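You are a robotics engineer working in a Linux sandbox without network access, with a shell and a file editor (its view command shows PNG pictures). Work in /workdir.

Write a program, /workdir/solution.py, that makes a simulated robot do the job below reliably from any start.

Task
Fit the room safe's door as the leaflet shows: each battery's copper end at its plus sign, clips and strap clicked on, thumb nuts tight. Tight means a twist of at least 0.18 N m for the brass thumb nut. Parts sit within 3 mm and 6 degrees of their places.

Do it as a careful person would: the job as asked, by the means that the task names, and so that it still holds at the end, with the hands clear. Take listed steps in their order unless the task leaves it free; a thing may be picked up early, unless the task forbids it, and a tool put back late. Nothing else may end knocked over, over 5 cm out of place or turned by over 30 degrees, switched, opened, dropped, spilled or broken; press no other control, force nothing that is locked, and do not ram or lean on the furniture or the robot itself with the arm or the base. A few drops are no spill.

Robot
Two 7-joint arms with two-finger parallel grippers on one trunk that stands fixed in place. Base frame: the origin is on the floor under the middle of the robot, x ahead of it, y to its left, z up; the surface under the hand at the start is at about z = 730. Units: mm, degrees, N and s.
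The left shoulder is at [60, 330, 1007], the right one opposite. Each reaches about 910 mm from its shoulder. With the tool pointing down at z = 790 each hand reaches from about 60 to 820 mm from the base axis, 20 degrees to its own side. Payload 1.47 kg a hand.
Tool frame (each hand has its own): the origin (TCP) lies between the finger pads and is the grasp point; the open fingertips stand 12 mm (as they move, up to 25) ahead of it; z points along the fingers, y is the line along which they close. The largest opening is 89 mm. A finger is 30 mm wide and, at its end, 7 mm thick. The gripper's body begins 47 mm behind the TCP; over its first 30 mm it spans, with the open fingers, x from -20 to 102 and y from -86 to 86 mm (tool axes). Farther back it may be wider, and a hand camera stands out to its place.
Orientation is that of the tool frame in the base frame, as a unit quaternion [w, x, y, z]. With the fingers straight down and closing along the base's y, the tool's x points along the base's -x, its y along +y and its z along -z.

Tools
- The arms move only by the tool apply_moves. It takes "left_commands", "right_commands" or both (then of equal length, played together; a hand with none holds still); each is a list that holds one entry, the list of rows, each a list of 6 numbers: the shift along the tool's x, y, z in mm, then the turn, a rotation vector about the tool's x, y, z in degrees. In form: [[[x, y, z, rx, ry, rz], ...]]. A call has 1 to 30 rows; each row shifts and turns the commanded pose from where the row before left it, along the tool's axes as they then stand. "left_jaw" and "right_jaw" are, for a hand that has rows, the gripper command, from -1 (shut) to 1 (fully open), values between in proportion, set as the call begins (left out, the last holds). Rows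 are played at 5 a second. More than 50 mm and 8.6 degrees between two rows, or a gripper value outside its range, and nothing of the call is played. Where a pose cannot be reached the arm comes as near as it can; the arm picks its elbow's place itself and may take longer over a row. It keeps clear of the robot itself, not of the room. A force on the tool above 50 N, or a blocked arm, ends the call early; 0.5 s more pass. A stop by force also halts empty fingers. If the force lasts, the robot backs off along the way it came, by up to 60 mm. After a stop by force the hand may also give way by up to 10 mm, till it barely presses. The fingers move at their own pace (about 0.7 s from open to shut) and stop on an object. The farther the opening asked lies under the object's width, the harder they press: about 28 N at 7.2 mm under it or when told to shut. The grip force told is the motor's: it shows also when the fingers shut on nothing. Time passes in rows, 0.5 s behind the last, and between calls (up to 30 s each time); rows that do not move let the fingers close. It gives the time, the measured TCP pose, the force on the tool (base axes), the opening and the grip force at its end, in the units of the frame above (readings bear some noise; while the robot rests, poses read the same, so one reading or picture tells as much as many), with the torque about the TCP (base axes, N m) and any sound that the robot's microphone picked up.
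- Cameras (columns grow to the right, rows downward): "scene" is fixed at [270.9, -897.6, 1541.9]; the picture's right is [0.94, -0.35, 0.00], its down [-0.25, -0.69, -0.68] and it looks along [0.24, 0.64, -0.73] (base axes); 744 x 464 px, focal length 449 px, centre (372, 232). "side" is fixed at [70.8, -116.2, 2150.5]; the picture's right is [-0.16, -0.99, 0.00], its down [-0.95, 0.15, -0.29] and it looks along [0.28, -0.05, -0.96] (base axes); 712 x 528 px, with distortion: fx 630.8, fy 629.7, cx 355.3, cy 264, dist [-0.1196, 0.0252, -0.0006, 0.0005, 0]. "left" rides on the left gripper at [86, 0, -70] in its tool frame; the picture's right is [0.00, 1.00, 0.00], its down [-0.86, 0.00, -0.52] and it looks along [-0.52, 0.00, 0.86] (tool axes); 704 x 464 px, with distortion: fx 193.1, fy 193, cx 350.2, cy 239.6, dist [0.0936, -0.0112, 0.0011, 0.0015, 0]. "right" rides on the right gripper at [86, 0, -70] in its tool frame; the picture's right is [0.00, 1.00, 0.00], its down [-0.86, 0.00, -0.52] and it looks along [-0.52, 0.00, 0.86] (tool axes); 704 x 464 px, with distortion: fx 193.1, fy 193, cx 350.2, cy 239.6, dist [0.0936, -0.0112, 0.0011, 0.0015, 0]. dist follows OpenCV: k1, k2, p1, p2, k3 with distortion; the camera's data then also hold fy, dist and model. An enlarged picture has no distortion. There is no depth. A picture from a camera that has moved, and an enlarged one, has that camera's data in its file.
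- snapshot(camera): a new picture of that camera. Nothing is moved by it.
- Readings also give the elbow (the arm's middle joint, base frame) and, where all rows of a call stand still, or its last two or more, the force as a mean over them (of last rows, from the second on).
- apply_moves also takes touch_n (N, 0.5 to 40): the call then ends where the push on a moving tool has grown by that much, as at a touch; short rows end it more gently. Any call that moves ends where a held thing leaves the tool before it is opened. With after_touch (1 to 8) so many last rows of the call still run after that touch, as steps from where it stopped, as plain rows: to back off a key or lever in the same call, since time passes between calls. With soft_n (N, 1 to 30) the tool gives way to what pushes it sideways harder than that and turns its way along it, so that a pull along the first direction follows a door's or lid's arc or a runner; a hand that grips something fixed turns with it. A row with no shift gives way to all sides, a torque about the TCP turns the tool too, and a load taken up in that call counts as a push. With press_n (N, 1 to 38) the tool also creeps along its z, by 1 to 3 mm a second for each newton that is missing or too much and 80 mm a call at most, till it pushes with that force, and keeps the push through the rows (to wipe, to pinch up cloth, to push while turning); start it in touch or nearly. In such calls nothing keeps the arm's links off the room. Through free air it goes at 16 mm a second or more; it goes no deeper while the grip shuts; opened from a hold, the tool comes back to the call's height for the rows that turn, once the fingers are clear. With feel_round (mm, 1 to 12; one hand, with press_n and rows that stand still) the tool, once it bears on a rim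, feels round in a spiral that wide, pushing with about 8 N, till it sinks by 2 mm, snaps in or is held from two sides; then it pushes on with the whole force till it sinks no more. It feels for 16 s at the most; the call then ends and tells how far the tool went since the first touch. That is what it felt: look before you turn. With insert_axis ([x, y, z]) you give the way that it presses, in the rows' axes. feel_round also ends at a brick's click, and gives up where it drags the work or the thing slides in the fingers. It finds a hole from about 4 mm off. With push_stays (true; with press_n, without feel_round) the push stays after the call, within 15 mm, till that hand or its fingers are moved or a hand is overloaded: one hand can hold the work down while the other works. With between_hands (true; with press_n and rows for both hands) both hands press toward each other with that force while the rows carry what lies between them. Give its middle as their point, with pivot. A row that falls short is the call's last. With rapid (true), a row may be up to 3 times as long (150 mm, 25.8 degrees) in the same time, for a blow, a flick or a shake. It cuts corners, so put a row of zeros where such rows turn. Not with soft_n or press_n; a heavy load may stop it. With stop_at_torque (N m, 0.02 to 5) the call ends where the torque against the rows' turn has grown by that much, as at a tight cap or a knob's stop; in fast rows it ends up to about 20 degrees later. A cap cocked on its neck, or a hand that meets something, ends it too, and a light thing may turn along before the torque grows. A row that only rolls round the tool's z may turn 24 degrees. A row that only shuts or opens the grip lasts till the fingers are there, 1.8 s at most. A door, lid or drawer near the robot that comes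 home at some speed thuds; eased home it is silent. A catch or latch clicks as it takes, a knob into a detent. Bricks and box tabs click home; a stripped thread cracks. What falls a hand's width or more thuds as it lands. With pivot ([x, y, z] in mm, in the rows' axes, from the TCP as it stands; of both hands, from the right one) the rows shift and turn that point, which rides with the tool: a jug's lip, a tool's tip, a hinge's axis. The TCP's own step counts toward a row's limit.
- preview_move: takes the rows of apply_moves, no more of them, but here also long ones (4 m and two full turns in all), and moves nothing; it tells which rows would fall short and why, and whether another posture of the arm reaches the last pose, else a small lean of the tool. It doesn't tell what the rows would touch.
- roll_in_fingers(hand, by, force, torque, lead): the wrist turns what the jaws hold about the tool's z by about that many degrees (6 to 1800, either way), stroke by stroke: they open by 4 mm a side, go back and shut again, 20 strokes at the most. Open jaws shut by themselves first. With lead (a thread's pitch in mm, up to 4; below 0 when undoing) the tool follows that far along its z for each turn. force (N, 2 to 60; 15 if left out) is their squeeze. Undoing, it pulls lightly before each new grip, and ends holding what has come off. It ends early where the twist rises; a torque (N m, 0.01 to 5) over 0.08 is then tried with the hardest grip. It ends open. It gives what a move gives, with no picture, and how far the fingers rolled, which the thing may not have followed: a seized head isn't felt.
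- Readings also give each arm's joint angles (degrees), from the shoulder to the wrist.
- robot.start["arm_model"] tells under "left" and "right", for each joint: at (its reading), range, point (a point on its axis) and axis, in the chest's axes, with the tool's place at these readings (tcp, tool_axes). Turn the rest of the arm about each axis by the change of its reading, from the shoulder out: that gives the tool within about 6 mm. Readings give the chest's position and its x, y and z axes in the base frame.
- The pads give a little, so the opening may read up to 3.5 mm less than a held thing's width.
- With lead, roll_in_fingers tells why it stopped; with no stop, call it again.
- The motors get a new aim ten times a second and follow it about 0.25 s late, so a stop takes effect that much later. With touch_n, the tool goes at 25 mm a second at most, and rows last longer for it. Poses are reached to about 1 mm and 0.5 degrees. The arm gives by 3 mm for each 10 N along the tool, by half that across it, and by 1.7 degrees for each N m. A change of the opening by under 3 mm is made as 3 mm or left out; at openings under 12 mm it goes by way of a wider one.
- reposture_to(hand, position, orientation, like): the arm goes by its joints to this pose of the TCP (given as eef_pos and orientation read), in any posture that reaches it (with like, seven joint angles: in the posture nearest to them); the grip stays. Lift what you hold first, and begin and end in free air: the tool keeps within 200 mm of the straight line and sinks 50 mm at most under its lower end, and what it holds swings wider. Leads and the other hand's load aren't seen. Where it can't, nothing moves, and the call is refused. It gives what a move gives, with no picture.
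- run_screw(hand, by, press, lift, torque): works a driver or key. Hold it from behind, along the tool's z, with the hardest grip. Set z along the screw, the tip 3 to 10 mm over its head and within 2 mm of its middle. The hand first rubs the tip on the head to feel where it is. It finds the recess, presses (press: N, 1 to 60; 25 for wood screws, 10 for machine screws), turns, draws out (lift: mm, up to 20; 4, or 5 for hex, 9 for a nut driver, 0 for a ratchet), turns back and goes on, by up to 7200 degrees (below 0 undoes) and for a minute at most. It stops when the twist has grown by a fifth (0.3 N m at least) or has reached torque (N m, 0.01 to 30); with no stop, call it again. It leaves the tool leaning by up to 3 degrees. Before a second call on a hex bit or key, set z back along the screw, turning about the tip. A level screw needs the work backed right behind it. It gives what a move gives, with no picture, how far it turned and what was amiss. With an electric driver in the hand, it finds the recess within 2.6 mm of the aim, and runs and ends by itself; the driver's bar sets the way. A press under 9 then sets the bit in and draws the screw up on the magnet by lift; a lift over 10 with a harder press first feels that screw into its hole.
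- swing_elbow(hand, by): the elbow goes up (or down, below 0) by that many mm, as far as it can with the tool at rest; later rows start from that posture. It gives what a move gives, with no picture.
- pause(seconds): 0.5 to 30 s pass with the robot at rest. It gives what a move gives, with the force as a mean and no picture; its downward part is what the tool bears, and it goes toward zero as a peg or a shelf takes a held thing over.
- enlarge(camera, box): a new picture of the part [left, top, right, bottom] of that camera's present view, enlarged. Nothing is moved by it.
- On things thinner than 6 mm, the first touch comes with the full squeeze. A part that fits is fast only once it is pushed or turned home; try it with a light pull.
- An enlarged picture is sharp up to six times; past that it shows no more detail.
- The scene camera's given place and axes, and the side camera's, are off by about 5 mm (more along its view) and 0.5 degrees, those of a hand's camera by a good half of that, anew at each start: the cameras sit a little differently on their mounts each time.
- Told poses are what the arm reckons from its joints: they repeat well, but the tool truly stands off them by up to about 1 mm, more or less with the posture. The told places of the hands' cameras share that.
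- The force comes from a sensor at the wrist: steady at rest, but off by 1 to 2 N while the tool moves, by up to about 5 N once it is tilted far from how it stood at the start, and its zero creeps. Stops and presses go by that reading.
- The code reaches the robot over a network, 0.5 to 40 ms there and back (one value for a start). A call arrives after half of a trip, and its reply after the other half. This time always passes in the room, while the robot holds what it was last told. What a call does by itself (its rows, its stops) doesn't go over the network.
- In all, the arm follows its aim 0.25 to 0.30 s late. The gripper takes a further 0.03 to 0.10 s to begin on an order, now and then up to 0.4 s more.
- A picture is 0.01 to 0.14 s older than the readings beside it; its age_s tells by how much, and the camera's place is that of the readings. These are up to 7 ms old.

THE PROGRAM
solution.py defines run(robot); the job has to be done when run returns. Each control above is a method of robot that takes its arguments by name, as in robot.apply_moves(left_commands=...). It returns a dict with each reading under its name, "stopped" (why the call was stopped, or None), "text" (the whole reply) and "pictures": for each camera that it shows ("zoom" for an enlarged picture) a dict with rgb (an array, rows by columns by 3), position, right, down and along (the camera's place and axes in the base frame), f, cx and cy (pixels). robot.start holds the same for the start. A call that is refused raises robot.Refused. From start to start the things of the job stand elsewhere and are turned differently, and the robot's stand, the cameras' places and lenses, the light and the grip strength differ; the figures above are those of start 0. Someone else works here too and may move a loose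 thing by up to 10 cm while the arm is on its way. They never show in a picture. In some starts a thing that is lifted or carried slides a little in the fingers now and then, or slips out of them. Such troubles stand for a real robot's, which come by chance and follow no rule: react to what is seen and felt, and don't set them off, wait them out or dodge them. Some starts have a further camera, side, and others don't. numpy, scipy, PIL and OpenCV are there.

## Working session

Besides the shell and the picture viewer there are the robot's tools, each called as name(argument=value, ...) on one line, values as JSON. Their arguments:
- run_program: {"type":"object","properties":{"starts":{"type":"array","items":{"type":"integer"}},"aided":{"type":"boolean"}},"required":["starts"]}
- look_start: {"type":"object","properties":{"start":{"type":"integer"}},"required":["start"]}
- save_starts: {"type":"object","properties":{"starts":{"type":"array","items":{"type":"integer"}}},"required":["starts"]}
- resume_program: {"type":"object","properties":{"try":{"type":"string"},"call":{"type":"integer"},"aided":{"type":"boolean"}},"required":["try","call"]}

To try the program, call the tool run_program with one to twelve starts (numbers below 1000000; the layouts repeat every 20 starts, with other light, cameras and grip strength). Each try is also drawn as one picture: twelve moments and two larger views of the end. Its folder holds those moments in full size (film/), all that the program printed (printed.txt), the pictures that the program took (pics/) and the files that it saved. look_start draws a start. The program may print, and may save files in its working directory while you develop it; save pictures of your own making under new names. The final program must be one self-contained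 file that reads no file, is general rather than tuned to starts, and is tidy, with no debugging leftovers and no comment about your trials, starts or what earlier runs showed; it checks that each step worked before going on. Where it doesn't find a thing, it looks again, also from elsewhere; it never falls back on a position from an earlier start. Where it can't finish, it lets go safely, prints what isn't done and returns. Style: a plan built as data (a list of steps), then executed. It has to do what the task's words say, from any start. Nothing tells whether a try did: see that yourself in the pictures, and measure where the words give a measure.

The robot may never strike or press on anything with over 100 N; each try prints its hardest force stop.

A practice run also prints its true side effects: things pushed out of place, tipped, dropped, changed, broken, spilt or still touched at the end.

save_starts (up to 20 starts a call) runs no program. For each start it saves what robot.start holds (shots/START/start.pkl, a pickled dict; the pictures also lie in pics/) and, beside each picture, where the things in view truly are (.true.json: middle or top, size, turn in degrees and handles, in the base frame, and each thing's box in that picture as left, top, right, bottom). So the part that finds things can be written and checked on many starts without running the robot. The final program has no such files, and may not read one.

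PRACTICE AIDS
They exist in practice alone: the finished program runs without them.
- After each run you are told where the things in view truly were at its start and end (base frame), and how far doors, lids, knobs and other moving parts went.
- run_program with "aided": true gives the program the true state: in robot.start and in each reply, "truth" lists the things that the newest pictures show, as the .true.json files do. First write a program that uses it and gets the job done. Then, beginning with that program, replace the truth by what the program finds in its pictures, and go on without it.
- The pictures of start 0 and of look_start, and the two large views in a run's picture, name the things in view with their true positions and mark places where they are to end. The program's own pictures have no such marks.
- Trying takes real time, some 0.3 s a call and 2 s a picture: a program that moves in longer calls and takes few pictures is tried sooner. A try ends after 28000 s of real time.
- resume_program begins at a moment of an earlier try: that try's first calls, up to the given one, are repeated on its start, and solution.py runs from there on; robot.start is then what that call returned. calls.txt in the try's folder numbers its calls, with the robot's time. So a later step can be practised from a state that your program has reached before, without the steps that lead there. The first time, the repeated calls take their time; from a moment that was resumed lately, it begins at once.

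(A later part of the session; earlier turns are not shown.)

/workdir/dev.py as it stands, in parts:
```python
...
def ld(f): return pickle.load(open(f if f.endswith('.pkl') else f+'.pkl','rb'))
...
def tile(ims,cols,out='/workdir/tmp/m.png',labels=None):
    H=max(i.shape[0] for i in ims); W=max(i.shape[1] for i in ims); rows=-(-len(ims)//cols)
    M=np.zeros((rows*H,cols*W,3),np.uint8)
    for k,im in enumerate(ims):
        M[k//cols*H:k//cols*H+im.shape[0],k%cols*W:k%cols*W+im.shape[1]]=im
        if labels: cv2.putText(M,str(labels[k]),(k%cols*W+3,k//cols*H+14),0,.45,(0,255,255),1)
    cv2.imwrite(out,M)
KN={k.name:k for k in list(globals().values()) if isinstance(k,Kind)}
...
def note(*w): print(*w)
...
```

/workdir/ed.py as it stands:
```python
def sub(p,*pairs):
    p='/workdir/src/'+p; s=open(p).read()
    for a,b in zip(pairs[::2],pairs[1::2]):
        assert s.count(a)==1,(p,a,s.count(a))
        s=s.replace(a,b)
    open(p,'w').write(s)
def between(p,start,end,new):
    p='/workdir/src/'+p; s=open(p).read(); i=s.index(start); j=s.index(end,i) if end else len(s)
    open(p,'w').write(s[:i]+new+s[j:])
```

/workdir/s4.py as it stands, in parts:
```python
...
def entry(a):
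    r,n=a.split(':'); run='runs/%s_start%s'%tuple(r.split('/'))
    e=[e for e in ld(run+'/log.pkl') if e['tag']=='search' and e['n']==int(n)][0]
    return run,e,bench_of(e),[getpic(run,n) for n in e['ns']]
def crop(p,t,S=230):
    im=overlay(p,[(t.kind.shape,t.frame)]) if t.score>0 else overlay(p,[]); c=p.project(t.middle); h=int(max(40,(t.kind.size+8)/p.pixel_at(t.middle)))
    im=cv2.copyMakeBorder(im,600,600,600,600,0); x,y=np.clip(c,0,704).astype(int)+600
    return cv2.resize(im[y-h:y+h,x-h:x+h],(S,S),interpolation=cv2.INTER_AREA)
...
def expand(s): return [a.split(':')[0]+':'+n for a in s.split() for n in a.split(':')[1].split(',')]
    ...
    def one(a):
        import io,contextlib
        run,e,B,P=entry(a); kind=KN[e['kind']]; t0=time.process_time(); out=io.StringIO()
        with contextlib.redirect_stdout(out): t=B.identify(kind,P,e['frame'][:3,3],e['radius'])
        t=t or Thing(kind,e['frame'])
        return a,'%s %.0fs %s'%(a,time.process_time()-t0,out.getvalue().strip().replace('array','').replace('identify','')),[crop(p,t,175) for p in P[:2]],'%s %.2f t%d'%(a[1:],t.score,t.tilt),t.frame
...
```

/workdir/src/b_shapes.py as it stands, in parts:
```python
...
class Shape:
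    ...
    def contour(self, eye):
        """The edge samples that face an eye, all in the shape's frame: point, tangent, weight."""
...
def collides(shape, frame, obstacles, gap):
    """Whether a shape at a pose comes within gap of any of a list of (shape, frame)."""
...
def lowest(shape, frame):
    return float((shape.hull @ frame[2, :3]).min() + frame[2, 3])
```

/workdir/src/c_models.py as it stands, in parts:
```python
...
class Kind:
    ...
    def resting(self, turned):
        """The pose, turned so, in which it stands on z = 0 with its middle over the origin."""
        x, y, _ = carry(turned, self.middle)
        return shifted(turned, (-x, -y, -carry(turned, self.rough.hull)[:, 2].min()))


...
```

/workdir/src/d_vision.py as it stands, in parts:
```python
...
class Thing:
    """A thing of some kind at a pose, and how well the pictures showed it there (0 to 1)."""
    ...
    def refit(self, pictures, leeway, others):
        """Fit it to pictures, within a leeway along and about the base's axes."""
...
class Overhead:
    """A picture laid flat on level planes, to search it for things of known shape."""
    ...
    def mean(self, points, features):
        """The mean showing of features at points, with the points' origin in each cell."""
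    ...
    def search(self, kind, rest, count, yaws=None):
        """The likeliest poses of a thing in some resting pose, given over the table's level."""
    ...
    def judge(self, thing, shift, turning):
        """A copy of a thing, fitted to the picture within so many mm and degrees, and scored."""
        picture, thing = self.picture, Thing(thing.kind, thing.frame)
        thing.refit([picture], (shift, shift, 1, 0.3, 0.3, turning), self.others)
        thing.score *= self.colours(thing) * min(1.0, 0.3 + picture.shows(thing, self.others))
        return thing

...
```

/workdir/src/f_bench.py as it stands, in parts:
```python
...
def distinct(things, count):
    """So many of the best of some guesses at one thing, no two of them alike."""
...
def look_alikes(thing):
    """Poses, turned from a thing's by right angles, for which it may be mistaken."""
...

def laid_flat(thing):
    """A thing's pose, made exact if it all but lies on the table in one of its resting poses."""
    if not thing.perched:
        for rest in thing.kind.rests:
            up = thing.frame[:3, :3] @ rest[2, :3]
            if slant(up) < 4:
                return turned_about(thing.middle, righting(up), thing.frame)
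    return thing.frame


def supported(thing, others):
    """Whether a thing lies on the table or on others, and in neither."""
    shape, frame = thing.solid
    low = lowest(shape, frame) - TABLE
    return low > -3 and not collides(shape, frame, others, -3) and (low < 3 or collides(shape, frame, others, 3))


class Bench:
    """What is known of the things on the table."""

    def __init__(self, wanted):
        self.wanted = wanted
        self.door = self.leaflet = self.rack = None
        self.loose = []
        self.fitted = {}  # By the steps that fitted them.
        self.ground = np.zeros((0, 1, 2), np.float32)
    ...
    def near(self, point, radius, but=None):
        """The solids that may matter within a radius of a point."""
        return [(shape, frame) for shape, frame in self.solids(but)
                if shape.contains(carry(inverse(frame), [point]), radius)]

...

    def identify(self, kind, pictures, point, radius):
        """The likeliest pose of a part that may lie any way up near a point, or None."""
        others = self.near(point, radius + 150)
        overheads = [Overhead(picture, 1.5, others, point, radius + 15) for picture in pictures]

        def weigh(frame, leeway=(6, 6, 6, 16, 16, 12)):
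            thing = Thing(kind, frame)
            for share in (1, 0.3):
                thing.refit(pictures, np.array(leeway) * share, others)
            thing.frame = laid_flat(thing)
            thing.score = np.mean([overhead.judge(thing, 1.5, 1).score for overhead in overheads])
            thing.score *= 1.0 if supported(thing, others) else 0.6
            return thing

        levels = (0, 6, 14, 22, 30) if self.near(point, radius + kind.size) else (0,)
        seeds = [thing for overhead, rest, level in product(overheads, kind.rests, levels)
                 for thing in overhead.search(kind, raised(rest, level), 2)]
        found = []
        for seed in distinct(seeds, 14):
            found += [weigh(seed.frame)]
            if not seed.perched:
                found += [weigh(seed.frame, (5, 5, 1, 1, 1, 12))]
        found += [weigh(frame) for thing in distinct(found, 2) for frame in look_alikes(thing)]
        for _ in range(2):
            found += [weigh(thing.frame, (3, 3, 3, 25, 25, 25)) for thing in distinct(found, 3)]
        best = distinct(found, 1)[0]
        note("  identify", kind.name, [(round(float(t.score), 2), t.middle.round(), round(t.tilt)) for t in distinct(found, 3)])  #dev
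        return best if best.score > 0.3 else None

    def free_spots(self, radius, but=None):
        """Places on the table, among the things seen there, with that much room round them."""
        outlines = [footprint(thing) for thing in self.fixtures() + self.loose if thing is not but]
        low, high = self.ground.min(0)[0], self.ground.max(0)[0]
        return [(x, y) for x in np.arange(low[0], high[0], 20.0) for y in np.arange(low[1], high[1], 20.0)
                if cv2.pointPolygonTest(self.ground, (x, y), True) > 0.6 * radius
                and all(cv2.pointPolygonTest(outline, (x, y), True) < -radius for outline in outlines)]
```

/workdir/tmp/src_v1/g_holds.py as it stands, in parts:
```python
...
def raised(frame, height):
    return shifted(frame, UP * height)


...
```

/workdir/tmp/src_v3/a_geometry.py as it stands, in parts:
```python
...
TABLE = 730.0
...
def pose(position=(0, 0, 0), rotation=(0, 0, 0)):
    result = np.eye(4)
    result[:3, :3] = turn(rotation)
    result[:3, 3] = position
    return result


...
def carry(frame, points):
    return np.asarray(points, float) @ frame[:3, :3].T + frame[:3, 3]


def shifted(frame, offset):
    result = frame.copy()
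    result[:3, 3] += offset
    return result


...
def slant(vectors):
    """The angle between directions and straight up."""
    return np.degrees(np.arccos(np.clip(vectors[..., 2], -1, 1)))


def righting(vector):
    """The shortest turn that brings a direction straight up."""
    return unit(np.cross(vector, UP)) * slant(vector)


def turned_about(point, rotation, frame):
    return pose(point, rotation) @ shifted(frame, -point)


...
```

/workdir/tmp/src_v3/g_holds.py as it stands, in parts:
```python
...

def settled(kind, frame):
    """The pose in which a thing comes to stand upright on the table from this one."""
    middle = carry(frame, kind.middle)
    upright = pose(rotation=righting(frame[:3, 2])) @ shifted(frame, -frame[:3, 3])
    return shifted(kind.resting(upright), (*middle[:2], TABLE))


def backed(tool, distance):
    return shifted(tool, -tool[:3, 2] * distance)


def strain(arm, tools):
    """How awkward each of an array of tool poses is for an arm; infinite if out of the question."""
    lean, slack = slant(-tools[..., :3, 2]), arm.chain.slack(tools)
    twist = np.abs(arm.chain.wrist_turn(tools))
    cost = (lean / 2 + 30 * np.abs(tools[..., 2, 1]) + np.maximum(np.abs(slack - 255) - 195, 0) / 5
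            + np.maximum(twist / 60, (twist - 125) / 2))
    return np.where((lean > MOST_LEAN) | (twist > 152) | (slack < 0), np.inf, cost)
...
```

```bash
cd /workdir && python - <<'E'
from ed import *
between('f_bench.py','    def identify(','    def free_spots','''    def identify(self, kind, pictures, point, radius):
        """The likeliest pose of a part that may lie any way up near a point, or None."""
        others = self.near(point, radius + 150)
        overheads = [Overhead(picture, 1.5, others, point, radius + 15) for picture in pictures]

        def weigh(frame, leeway=(6, 6, 6, 16, 16, 12)):
            thing = Thing(kind, frame)
            for share in (1, 0.3):
                thing.refit(pictures, np.array(leeway) * share, others)
            thing.frame = laid_flat(thing)
            scores = [overhead.judge(thing, 1.5, 1).score for overhead in overheads]
            # Of two guesses that fit alike, the one that accounts for more edges is better.
            shown, usual = (sum(picture.contour(kind.shape, *how)[2].sum() for picture in pictures)
                            for how in ((thing.frame, others), (settled(kind, thing.frame),)))
            thing.score = np.mean(scores) * (shown / max(usual, 1)) ** 0.6 * (1 if plausible(thing, others) else 0.5)
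            return thing

        levels = (0, 5.5, 14, 22, 30) if self.near(point, radius + kind.size) else (0,)
        seeds = [thing for overhead, rest, level in product(overheads, kind.rests, levels)
                 for thing in overhead.search(kind, raised(rest, level), 2)]
        found = [weigh(seed.frame, leeway) for seed in distinct(seeds, 12)
                 for leeway in ((5, 5, 1 + 4 * seed.perched, 0.5, 0.5, 12), (6, 6, 6, 16, 16, 12))]
        found += [weigh(frame) for thing in distinct(found, 2) for frame in look_alikes(thing)]
        for leeway in ((3, 3, 3, 25, 25, 25), (2, 2, 2, 10, 10, 10)):
            found += [weigh(thing.frame, leeway) for thing in distinct(found, 3)]
        best = distinct(found, 1)[0]
        note("  identify", kind.name, [(round(float(t.score), 2), t.middle.round(), round(t.tilt)) for t in distinct(found, 3)])  #dev
        return best if best.score > 0.25 else None

''')
between('f_bench.py','def supported(','class Bench:','''def settled(kind, frame):
    """The pose in which a thing comes to stand upright on the table from this one."""
    middle = carry(frame, kind.middle)
    upright = pose(rotation=righting(frame[:3, 2])) @ shifted(frame, -frame[:3, 3])
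    return shifted(kind.resting(upright), (*middle[:2], TABLE))


def plausible(thing, others):
    """Whether a thing can lie so: on the table or on others, and not where one of them is."""
    shape, frame = thing.solid
    low = lowest(shape, frame) - TABLE
    taken = any(np.linalg.norm(carry(there, thing.kind.middle) - thing.middle) < 9
                for other, there in others if other is shape)
    return not taken and (collides(shape, frame, others, 3) and low > -3 or abs(low) < 3 and at_rest(thing))


''')
between('f_bench.py','def laid_flat(','def settled','''def at_rest(thing):
    """The turn that lays a thing in one of its resting poses, in a list if it is a small one."""
    ups = [thing.frame[:3, :3] @ rest[2, :3] for rest in thing.kind.rests]
    return [righting(up) for up in ups if slant(up) < 5]


''')
sub('f_bench.py','''            thing.frame = laid_flat(thing)
''','''            if not thing.perched and at_rest(thing):
                thing.frame = turned_about(thing.middle, at_rest(thing)[0], thing.frame)
''')
between('g_holds.py','def settled(','def backed','')
E
time OMP_NUM_THREADS=1 python s4.py near | cut -c1-150
```

```text
016/3:16 4s  locking bar [(0.6, ([ 453., -740.,  747.]), 0), (0.54, ([ 459., -738.,  741.]), 90), (0.53, ([ 447., -742.,  741.]), 90)]
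016/3:27 7s  locking bar [(0.63, ([ 370., -420.,  751.]), 10), (0.57, ([ 368., -419.,  739.]), 170), (0.55, ([ 375., -419.,  744.]), 98)]
016/3:58 5s  clip [(0.75, ([ 397., -516.,  738.]), 180), (0.74, ([ 397., -516.,  738.]), 0), (0.7, ([ 397., -515.,  735.]), 0)]
016/3:64 5s  clip [(0.72, ([ 397., -515.,  739.]), 180), (0.62, ([ 397., -515.,  738.]), 0), (0.55, ([ 397., -515.,  739.]), 90)]
016/3:71 5s  clip [(0.71, ([ 389., -529.,  737.]), 90), (0.46, ([ 390., -539.,  735.]), 90), (0.33, ([ 390., -528.,  737.]), 0)]
016/3:77 5s  clip [(0.72, ([ 390., -529.,  738.]), 90), (0.46, ([ 390., -539.,  736.]), 90), (0.33, ([ 390., -529.,  738.]), 180)]
016/3:84 5s  clip [(0.75, ([ 385., -564.,  739.]), 0), (0.71, ([ 385., -565.,  735.]), 0), (0.71, ([ 385., -564.,  739.]), 180)]
016/3:110 7s  yoke [(0.81, ([ 442., -351.,  761.]), 9), (0.69, ([ 444., -349.,  748.]), 170), (0.61, ([ 444., -349.,  750.]), 171)]
016/3:121 5s  key barrel [(0.24, ([ 501., -192.,  756.]), 85), (0.21, ([ 504., -193.,  757.]), 94), (0.17, ([ 517., -209.,  753.]), 85)]
016/3:185 6s  motor [(0.54, ([ 445., -247.,  748.]), 90), (0.46, ([ 445., -246.,  751.]), 89), (0.26, ([ 445., -247.,  749.]), 1)]
016/3:211 15s  small gear [(0.43, ([ 439., -270.,  746.]), 1), (0.34, ([ 440., -271.,  749.]), 9), (0.29, ([ 440., -270.,  750.]), 0)]
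016/3:279 19s  large gear [(0.39, ([ 385., -224.,  753.]), 24), (0.28, ([ 385., -225.,  752.]), 16), (0.22, ([ 384., -222.,  746.]), 166)]
016/3:336 8s  circuit board [(0.72, ([ 393., -192.,  763.]), 19), (0.58, ([ 393., -192.,  763.]), 19), (0.51, ([ 394., -191.,  765.]), 15)]
016/3:371 6s  battery [(0.79, ([492., -45., 736.]), 0), (0.3, ([505., -38., 739.]), 0), (0.22, ([492., -46., 744.]), 10)]
016/3:390 5s  battery [(0.79, ([ 439., -126.,  756.]), 0), (0.45, ([ 439., -132.,  757.]), 0), (0.33, ([ 437., -129.,  745.]), 7)]
016/3:401 5s  battery [(0.68, ([ 410., -152.,  750.]), 11), (0.63, ([ 410., -152.,  754.]), 14), (0.63, ([ 410., -153.,  752.]), 6)]
016/3:425 4s  thumb nut [(0.68, ([ 523., -374.,  744.]), 0), (0.59, ([ 523., -374.,  747.]), 180), (0.31, ([ 524., -373.,  755.]), 179)]
016/3:439 4s  thumb nut [(0.73, ([ 529., -447.,  739.]), 0), (0.36, ([ 530., -445.,  738.]), 180), (0.32, ([ 529., -447.,  742.]), 180)]
016/6:29 6s  clip [(0.82, ([ 435., -303.,  756.]), 13), (0.7, ([ 435., -303.,  756.]), 103), (0.52, ([ 435., -305.,  760.]), 180)]
016/6:45 8s  yoke [(0.84, ([ 326., -367.,  740.]), 0), (0.4, ([ 329., -366.,  743.]), 81), (0.39, ([ 328., -367.,  742.]), 96)]
016/6:58 6s  key barrel [(0.76, ([ 465., -113.,  750.]), 3), (0.62, ([ 466., -111.,  751.]), 9), (0.52, ([ 464., -113.,  755.]), 169)]
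016/6:67 6s  motor [(0.49, ([ 424., -125.,  752.]), 95), (0.48, ([ 424., -125.,  754.]), 82), (0.43, ([ 423., -125.,  750.]), 84)]
016/6:78 18s  small gear [(0.68, ([ 353., -125.,  745.]), 0), (0.31, ([ 354., -124.,  750.]), 4), (0.31, ([ 353., -125.,  738.]), 180)]
016/6:149 10s  circuit board [(0.61, ([324., -74., 745.]), 0), (0.52, ([324., -74., 748.]), 3), (0.44, ([324., -74., 746.]), 1)]
016/6:214 5s  battery [(0.84, ([397., -39., 752.]), 15), (0.57, ([398., -40., 753.]), 6), (0.46, ([398., -41., 754.]), 0)]
016/6:225 5s  battery [(0.81, ([539.,  -2., 738.]), 0), (0.18, ([534.,   3., 751.]), 0), (0.15, ([540.,  -2., 748.]), 0)]
016/6:241 8s  strap [(0.92, ([392., -33., 750.]), 10), (0.83, ([392., -32., 751.]), 11), (0.73, ([390., -32., 760.]), 171)]
016/1:16 7s  locking bar [(0.55, ([ 415., -303.,  740.]), 90), (0.51, ([ 423., -312.,  740.]), 90), (0.5, ([ 419., -307.,  746.]), 0)]
016/1:47 5s  clip [(0.67, ([ 290., -294.,  739.]), 180), (0.55, ([ 289., -295.,  736.]), 0), (0.49, ([ 288., -295.,  736.]), 90)]
016/1:73 5s  clip [(0.86, ([ 315., -169.,  744.]), 4), (0.58, ([ 315., -169.,  744.]), 107), (0.57, ([ 315., -169.,  744.]), 92)]
016/1:107 7s  yoke [(0.53, ([ 411., -290.,  746.]), 139), (0.4, ([ 411., -290.,  744.]), 148), (0.3, ([ 410., -288.,  750.]), 11)]
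016/2:21 8s  locking bar [(0.33, ([ 501., -348.,  774.]), 4), (0.33, ([ 495., -349.,  764.]), 0), (0.31, ([ 508., -347.,  765.]), 83)]
016/2:53 5s  clip [(0.95, ([ 456., -391.,  739.]), 90), (0.55, ([ 462., -385.,  739.]), 81), (0.42, ([ 456., -391.,  739.]), 0)]
016/2:79 8s  yoke [(0.81, ([ 473., -317.,  761.]), 10), (0.68, ([ 475., -317.,  748.]), 170), (0.57, ([ 481., -317.,  762.]), 10)]
016/2:90 6s  key barrel [(0.26, ([ 566., -118.,  743.]), 91), (0.25, ([ 566., -121.,  750.]), 92), (0.17, ([ 562., -121.,  749.]), 91)]
017/1:91 4s  strap [(0.67, ([496., 106., 738.]), 180), (0.47, ([498., 107., 735.]), 0), (0.42, ([496., 105., 737.]), 90)]
017/5:50 10s  small gear [(0.69, ([736.,   2., 738.]), 0), (0.33, ([736.,   2., 731.]), 180), (0.19, ([736.,   2., 734.]), 174)]
real	2m17.724s
user	4m25.446s
sys	0m0.214s
```

```bash
cd /workdir && cat > s5.py <<'E'
from s4 import *
R=ld('tmp/s4.pkl'); ims=[];lab=[]
for a in expand(' '.join(sys.argv[1:])):
    run,e,B,P=entry(a); t=Thing(KN[e['kind']],R[a],1)
    ims.append(np.hstack([crop(p,t,340) for p in P[:2]])); lab.append(a+' t%d'%t.tilt)
tile(ims,2,labels=lab)
E
python s5.py 016/3:84,58,185,211,279,27 016/6:67 016/2:90
```

```text
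(no output)
```

View /workdir/tmp/m.png

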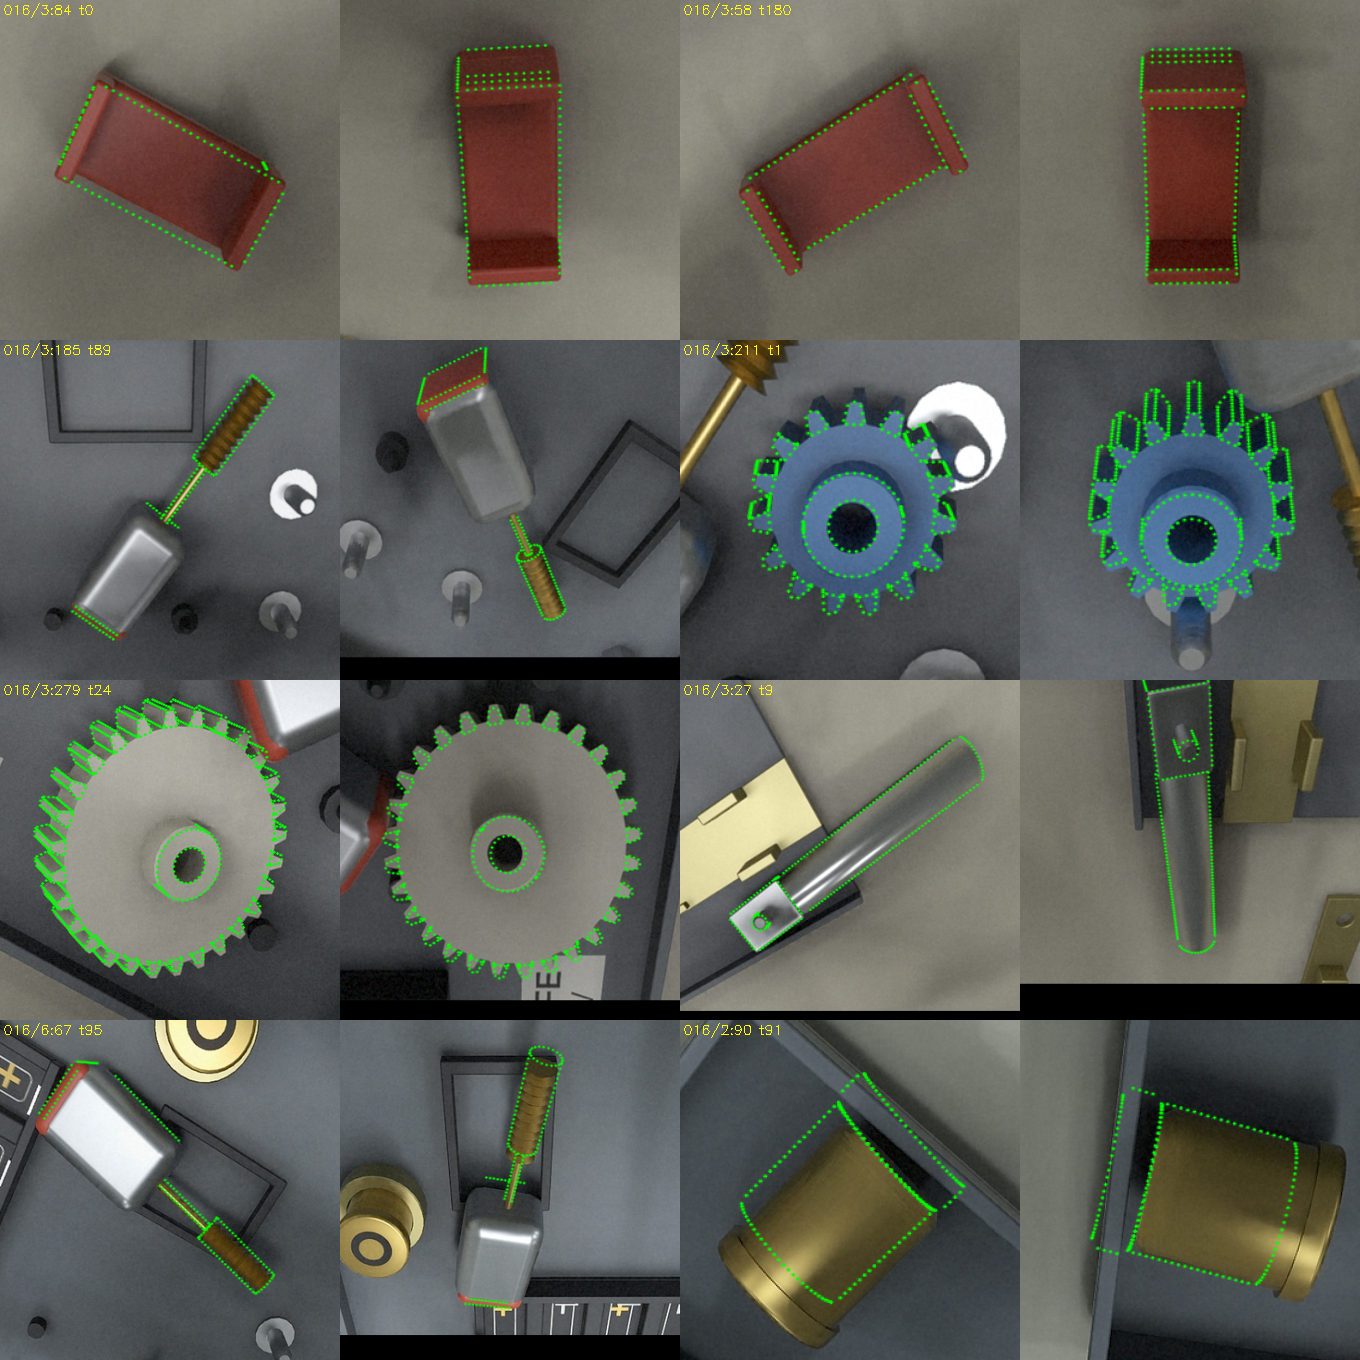

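```bash
cd /workdir && ls && wc -l src/*.py
```

```text
build.py
dev.py
dimfit.py
doorfit.py
ed.py
hv.py
lib0.py
lib1.py
mont.py
partfit.py
pics
redoor.py
refit.py
rep.py
runs
s1.py
s2.py
s3.py
s4.py
s5.py
shots
solution.py
src
start0
t.py
t2.py
t3.py
t4.py
t5.py
t6.py
t7.py
t8.py
t8b.py
t9.py
tmp
truth.py
x_collect.py
x_dev.py
x_drop.py
x_survey.py
x_tmp.py
   166 src/a_geometry.py
   187 src/b_shapes.py
   249 src/c_models.py
   389 src/d_vision.py
   187 src/e_arm.py
   180 src/f_bench.py
   251 src/g_holds.py
   177 src/h_look.py
    12 src/head.py
   303 src/i_work.py
  2101 total
```

```bash
cd /workdir && cat src/head.py src/a_geometry.py src/b_shapes.py
```

```text
import math
from collections import Counter
from dataclasses import dataclass
from functools import cache, cached_property
from itertools import islice, product

import cv2
import numpy as np
from numpy.linalg import inv as inverse
from scipy.spatial.transform import Rotation
from scipy.stats import qmc

# ---------------------------------------------------------------- geometry
# Poses are 4x4 matrices in the base frame. Lengths are mm, angles degrees.

TABLE = 730.0
UP = np.array([0.0, 0.0, 1.0])


def turn(vector):
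    """Rotation matrix of a rotation vector."""
    return cv2.Rodrigues(np.radians(np.asarray(vector, float)))[0]


def turn_of(matrix):
    """Rotation vector of a rotation matrix."""
    return Rotation.from_matrix(matrix[:3, :3]).as_rotvec(degrees=True)


def pose(position=(0, 0, 0), rotation=(0, 0, 0)):
    result = np.eye(4)
    result[:3, :3] = turn(rotation)
    result[:3, 3] = position
    return result


def flat(x, y, z, yaw=0.0):
    return pose((x, y, z), (0, 0, yaw))


def carry(frame, points):
    return np.asarray(points, float) @ frame[:3, :3].T + frame[:3, 3]


def shifted(frame, offset):
    result = frame.copy()
    result[:3, 3] += offset
    return result


def raised(frame, height):
    return shifted(frame, UP * height)


def unit(vectors):
    return vectors / np.maximum(np.linalg.norm(vectors, axis=-1, keepdims=True), 1e-9)


def wrap(angle, period=360.0):
    return (angle + period / 2) % period - period / 2


def heading(vector):
    return math.degrees(math.atan2(vector[1], vector[0]))


def bearing(angle):
    return np.array([math.cos(math.radians(angle)), math.sin(math.radians(angle)), 0.0])


def apart(first, second):
    """Level distance between two poses."""
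    return float(np.linalg.norm(first[:2, 3] - second[:2, 3]))


def slant(vectors):
    """The angle between directions and straight up."""
    return np.degrees(np.arccos(np.clip(vectors[..., 2], -1, 1)))


def righting(vector):
    """The shortest turn that brings a direction straight up."""
    return unit(np.cross(vector, UP)) * slant(vector)


def turned_about(point, rotation, frame):
    return pose(point, rotation) @ shifted(frame, -point)


FINGERS_DOWN = pose(rotation=(180, 0, 0))


def hand_pose(position, yaw, lean=(0, 0, 0)):
    """Fingers down with the camera side toward yaw, then leant by a level rotation vector."""
    return pose(position, lean) @ flat(0, 0, 0, yaw) @ FINGERS_DOWN


def lean_toward(direction, angle):
    """The lean that swings the fingertips toward a compass direction."""
    return bearing(direction - 90) * angle


def yaw_and_lean(tool):
    """The inverse of hand_pose."""
    lean = -righting(-tool[:3, 2])
    return heading(turn(-lean) @ tool[:3, 0]), lean


class Chain:
    """An arm's kinematics, from the model that the robot gives."""

    LEAST_BEND = 42

    def __init__(self, model, chest):
        self.zero = np.array(model["at"])
        self.limits = np.array(model["range"]) + (7.0, -7.0)
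        self.limits[3] = self.LEAST_BEND, self.limits[3, 1] + 8  # Swung aside, the elbow folds less.
        self.points = carry(chest, model["point"])
        self.axes = unit(np.array(model["axis"]) @ chest[:3, :3].T)
        self.tool = pose(model["tcp"])
        self.tool[:3, :3] = Rotation.from_matrix(np.array(model["tool_axes"]).T).as_matrix()
        self.tool = chest @ self.tool
        self.shoulder = self.points[0]
        self.sense = np.sign(self.axes[0, 2])
        tool, points, _ = self.forward(np.array([0, 0, 0, self.LEAST_BEND, 0, 0, 0]))
        wrist = carry(inverse(tool), points[5])
        self.hand, self.crank = -wrist[2], math.hypot(*wrist[:2])
        self.span = np.linalg.norm(points[5] - self.shoulder)

    def forward(self, joints):
        """The tool's pose, and each joint's point and axis."""
        rotation, offset = np.eye(3), np.zeros(3)
        points, axes = np.empty((7, 3)), np.empty((7, 3))
        for i, angle in enumerate(joints - self.zero):
            points[i], axes[i] = rotation @ self.points[i] + offset, rotation @ self.axes[i]
            step = turn(axes[i] * angle)
            rotation, offset = step @ rotation, step @ (offset - points[i]) + points[i]
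        frame = np.eye(4)
        frame[:3, :3], frame[:3, 3] = rotation, offset
        return frame @ self.tool, points, axes

    def azimuth(self, tools):
        out = tools[..., :3, 3] - self.shoulder
        return np.degrees(np.arctan2(out[..., 1], out[..., 0]))

    def wrist_turn(self, tools):
        """How far the camera side is turned from pointing away from the shoulder."""
        side, ahead = tools[..., :3, 0], tools[..., :3, 2]
        level = side[..., :2] + ahead[..., :2] * side[..., 2:] / np.maximum(1 - ahead[..., 2:], 1e-6)
        return wrap(np.degrees(np.arctan2(level[..., 1], level[..., 0])) - self.azimuth(tools))

    def slack(self, tools):
        """About how much farther the arm could stretch."""
        ahead = tools[..., :3, 2]
        out = tools[..., :3, 3] - ahead * self.hand - self.shoulder
        crank = unit(out - ahead * (out * ahead).sum(-1, keepdims=True)) * self.crank
        return self.span - np.linalg.norm(out - crank, axis=-1)

    def solve(self, tool):
        """Elbow-up joint angles that reach a pose with room to spare, or None."""
        if self.slack(tool) < 0:
            return None
        joints = np.array([self.sense * self.azimuth(tool), 15.0, 0.0, 100.0, 0.0, 65.0, 0.0])
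        frame, _, axes = self.forward(joints)
        joints[6] = wrap(yaw_and_lean(tool)[0] - yaw_and_lean(frame)[0]) * np.sign(axes[6, 2])
        free = [0, 1, 3, 4, 5, 6]
        for _ in range(25):
            frame, points, axes = self.forward(joints)
            error = np.r_[tool[:3, 3] - frame[:3, 3],
                          np.radians(turn_of(tool[:3, :3] @ frame[:3, :3].T)) * 200]
            if np.abs(error).max() < 0.5:
                joints[6] = wrap(joints[6])
                inside = (joints > self.limits[:, 0]) & (joints < self.limits[:, 1])
                return joints if inside.all() else None
            jacobian = np.c_[np.cross(axes, frame[:3, 3] - points), axes * 200][free].T
            step = np.linalg.solve(jacobian.T @ jacobian + 25 * np.eye(6), jacobian.T @ error)
            joints[free] += np.degrees(step) * min(1.0, 0.5 / np.abs(step).max())
        return None


# ---------------------------------------------------------------- shapes

def rectangle(centre, size):
    return np.array(centre) + np.array([(-1, -1), (1, -1), (1, 1), (-1, 1)]) * np.array(size) / 2


class Shape:
    """A rigid thing as a union of convex solids, with sample points along its edges.

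    An edge sample holds: the core point of the rounded edge, its tangent, the normals of the
    two faces that meet there, the rounding radius and a weight.
    """

    def __init__(self, step):
        self.step = step
        self.solids = []
        self.edges = np.zeros((0, 14))
        self.paints = {}
        self.hull = np.zeros((0, 3))

    def _edge(self, points, tangent, first, second, radius, weight=1.0):
        columns = [np.broadcast_to(c, points.shape) for c in (points, tangent, first, second)]
        rest = np.broadcast_to([radius, weight], (len(points), 2))
        self.edges = np.vstack([self.edges, np.hstack(columns + [rest])])

    def _along(self, start, end):
        count = max(1, round(np.linalg.norm(end - start) / self.step))
        return start + np.outer((np.arange(count) + 0.5) / count, end - start)

    def _round(self, radius, least=12):
        count = max(least, round(2 * math.pi * radius / self.step))
        angles = np.arange(count) * 2 * math.pi / count
        return np.c_[np.cos(angles), np.sin(angles), 0 * angles]

    def _solid(self, corners, low, high, frame):
        """Add a convex prism; returns the outward normals of its sides."""
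        normals = unit(np.cross(np.roll(corners, -1, 0) - corners, UP))
        faces = np.vstack([normals, UP, -UP]) @ frame[:3, :3].T
        offsets = np.r_[(normals * corners).sum(1), high, -low] + faces @ frame[:3, 3]
        self.solids.append(np.c_[faces, offsets])
        gap = max(self.step, 4)
        levels = np.linspace(low, high, 2 + int((high - low) / gap))
        rim = np.vstack([np.linspace(a, b, 2 + int(np.linalg.norm(b - a) / gap))[1:]
                         for a, b in zip(corners, np.roll(corners, -1, 0))])
        self.hull = np.vstack([self.hull] + [carry(frame, rim + UP * z) for z in levels])
        return normals

    def prism(self, corners, low, high, bevel=0.0, frame=np.eye(4), weight=1.0, foot=True):
        """An upright convex prism; its corners run counter-clockwise."""
        corners = np.c_[np.array(corners, float), np.zeros(len(corners))]
        normals = self._solid(corners, low, high, frame)
        before = np.roll(normals, 1, 0)
        core = corners - bevel * (normals + before) / (1 + (normals * before).sum(1))[:, None]
        bottom, top = UP * (low + bevel), UP * (high - bevel)
        rotation = frame[:3, :3]
        for here, there, normal, last in zip(core, np.roll(core, -1, 0), normals, before):
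            runs = [(here + top, there + top, UP), (here + bottom, here + top, last)]
            if foot:
                runs.append((here + bottom, there + bottom, -UP))
            for start, end, other in runs if weight else ():
                if np.linalg.norm(end - start) > 0.6 * self.step:
                    self._edge(carry(frame, self._along(start, end)), rotation @ unit(end - start),
                               rotation @ normal, rotation @ other, bevel, weight)
        return self

    def box(self, centre, size, low, high, **style):
        return self.prism(rectangle(centre, size), low, high, **style)

    def rod(self, centre, radius, low, high, bevel=0.0, frame=np.eye(4), weight=1.0, foot=True):
        """An upright cylinder."""
        centre, rotation = np.array([*centre, 0.0]), frame[:3, :3]
        facets = np.array([bearing(angle) for angle in range(0, 360, 30)])
        self._solid(centre + facets * radius, low, high, frame)
        if not weight:
            return self
        out = self._round(radius)
        for level, face in [(high - bevel, UP), (low + bevel, -UP)][:1 + foot]:
            self._edge(carry(frame, centre + out * (radius - bevel) + UP * level),
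                       np.cross(UP, out) @ rotation.T, out @ rotation.T, rotation @ face,
                       bevel, weight)
        axis = carry(frame, self._along(centre + UP * (low + bevel), centre + UP * (high - bevel)))
        for sense in (1, -1):
            self._edge(axis, sense * rotation[:, 2], 0, 0, radius, weight)
        return self

    def circle(self, centre, radius, level, weight=1.0):
        """A hole's rim or a painted circle on a top face."""
        out = self._round(radius, 20)
        self._edge(np.array([*centre, level]) + out * radius, np.cross(UP, out), UP, UP, 0, weight)
        return self

    def line(self, start, end, normal=UP, weight=1.0):
        start, end = np.array(start, float), np.array(end, float)
        self._edge(self._along(start, end), unit(end - start), normal, normal, 0, weight)
        return self

    def outline(self, corners, level, weight=1.0, frame=np.eye(4)):
        """A closed line on a top face."""
        corners = carry(frame, np.c_[np.array(corners, float), np.full(len(corners), level)])
        for start, end in zip(corners, np.roll(corners, -1, 0)):
            self.line(start, end, frame[:3, 2], weight)
        return self

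    def band(self, radius, level, frame):
        """A painted line round a cylinder."""
        out = self._round(radius)
        normal = out @ frame[:3, :3].T
        self._edge(carry(frame, out * radius + UP * level), np.cross(UP, out) @ frame[:3, :3].T,
                   normal, normal, 0)
        return self

    def paint(self, name, xs, ys, *levels):
        """Spots on or just under the surface that show a known colour."""
        spots = np.array(list(product(xs, ys, levels)), float)
        self.paints[name] = np.vstack([self.paints.get(name, spots[:0]), spots])
        return self

    def contour(self, eye):
        """The edge samples that face an eye, all in the shape's frame: point, tangent, weight."""
        core, tangent, first, second = (self.edges[:, i:i + 3] for i in (0, 3, 6, 9))
        view = unit(eye - core)
        sees = np.c_[(first * view).sum(1), (second * view).sum(1)]
        middle, side = first + second, unit(np.cross(tangent, view))
        curved = ~middle.any(1)
        crease = sees.min(1) > 0.05
        side[(side * middle).sum(1) < 0] *= -1
        points = core + np.where(crease[:, None], unit(middle), side) * self.edges[:, 12:13]
        weight = self.edges[:, 13] * np.where(crease, np.clip(1.3 - self.edges[:, 12], 0, 1), 1)
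        keep = (curved | (sees.max(1) > 0.15)) & (weight > 0)
        return points[keep], tangent[keep], weight[keep]

    def top_view(self, rest, count):
        """So many of the level edge samples that show from above in a resting pose."""
        eye = carry(inverse(rest), UP * 1e5)
        points, tangent, weight = self.contour(eye)
        keep = ~self.hides(points + unit(eye) * 1.5, eye, -0.1)
        keep &= np.abs(tangent @ rest[2, :3]) < 0.9
        total = np.cumsum(weight * keep)
        chosen = np.searchsorted(total, (np.arange(count) + 0.5) / count * total[-1])
        return carry(rest, points[chosen]), tangent[chosen] @ rest[:3, :3].T

    def hides(self, points, eye, margin):
        """Which points lie in or behind the solids, grown by margin; all in the shape's frame."""
        hidden = np.zeros(len(points), bool)
        for planes in self.solids:
            outside = points @ planes[:, :3].T - planes[:, 3] - margin
            at_eye = planes[:, :3] @ eye - planes[:, 3] - margin
            with np.errstate(divide="ignore", invalid="ignore"):
                crossing = outside / (outside - at_eye)
            enter = np.where(outside > 0, crossing, 0).max(1)
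            leave = np.where(at_eye > 0, crossing, 1).min(1)
            hidden |= (enter < leave) & ~((outside > 0) & (at_eye > 0)).any(1)
        return hidden

    @cached_property
    def corners(self):
        """The corners of the box round it, the lowest first and the highest last."""
        return np.array(list(product(*zip(self.hull.min(0), self.hull.max(0)))))

    def contains(self, points, gap):
        """Whether any of some points, in the shape's frame, lies within about gap of it."""
        points = points[((points > self.corners[0] - gap) & (points < self.corners[-1] + gap)).all(1)]
        return len(points) > 0 and any((points @ planes[:, :3].T - planes[:, 3]).max(1).min() < gap
                                       for planes in self.solids)

    def covers(self, points, gap):
        """Whether all of some points, in the shape's frame, lie within about gap of it."""
        depths = [(points @ planes[:, :3].T - planes[:, 3]).max(1) for planes in self.solids]
        return np.min(depths, axis=0).max() < gap


def collides(shape, frame, obstacles, gap):
    """Whether a shape at a pose comes within gap of any of a list of (shape, frame)."""
    for other, there in obstacles:
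        between = inverse(there) @ frame
        box = carry(between, shape.corners)
        if (box.min(0) < other.corners[-1] + gap).all() and (box.max(0) > other.corners[0] - gap).all():
            if (other.contains(carry(between, shape.hull), gap)
                    or shape.contains(carry(inverse(between), other.hull), gap)):
                return True
    return False


def lowest(shape, frame):
    return float((shape.hull @ frame[2, :3]).min() + frame[2, 3])
```

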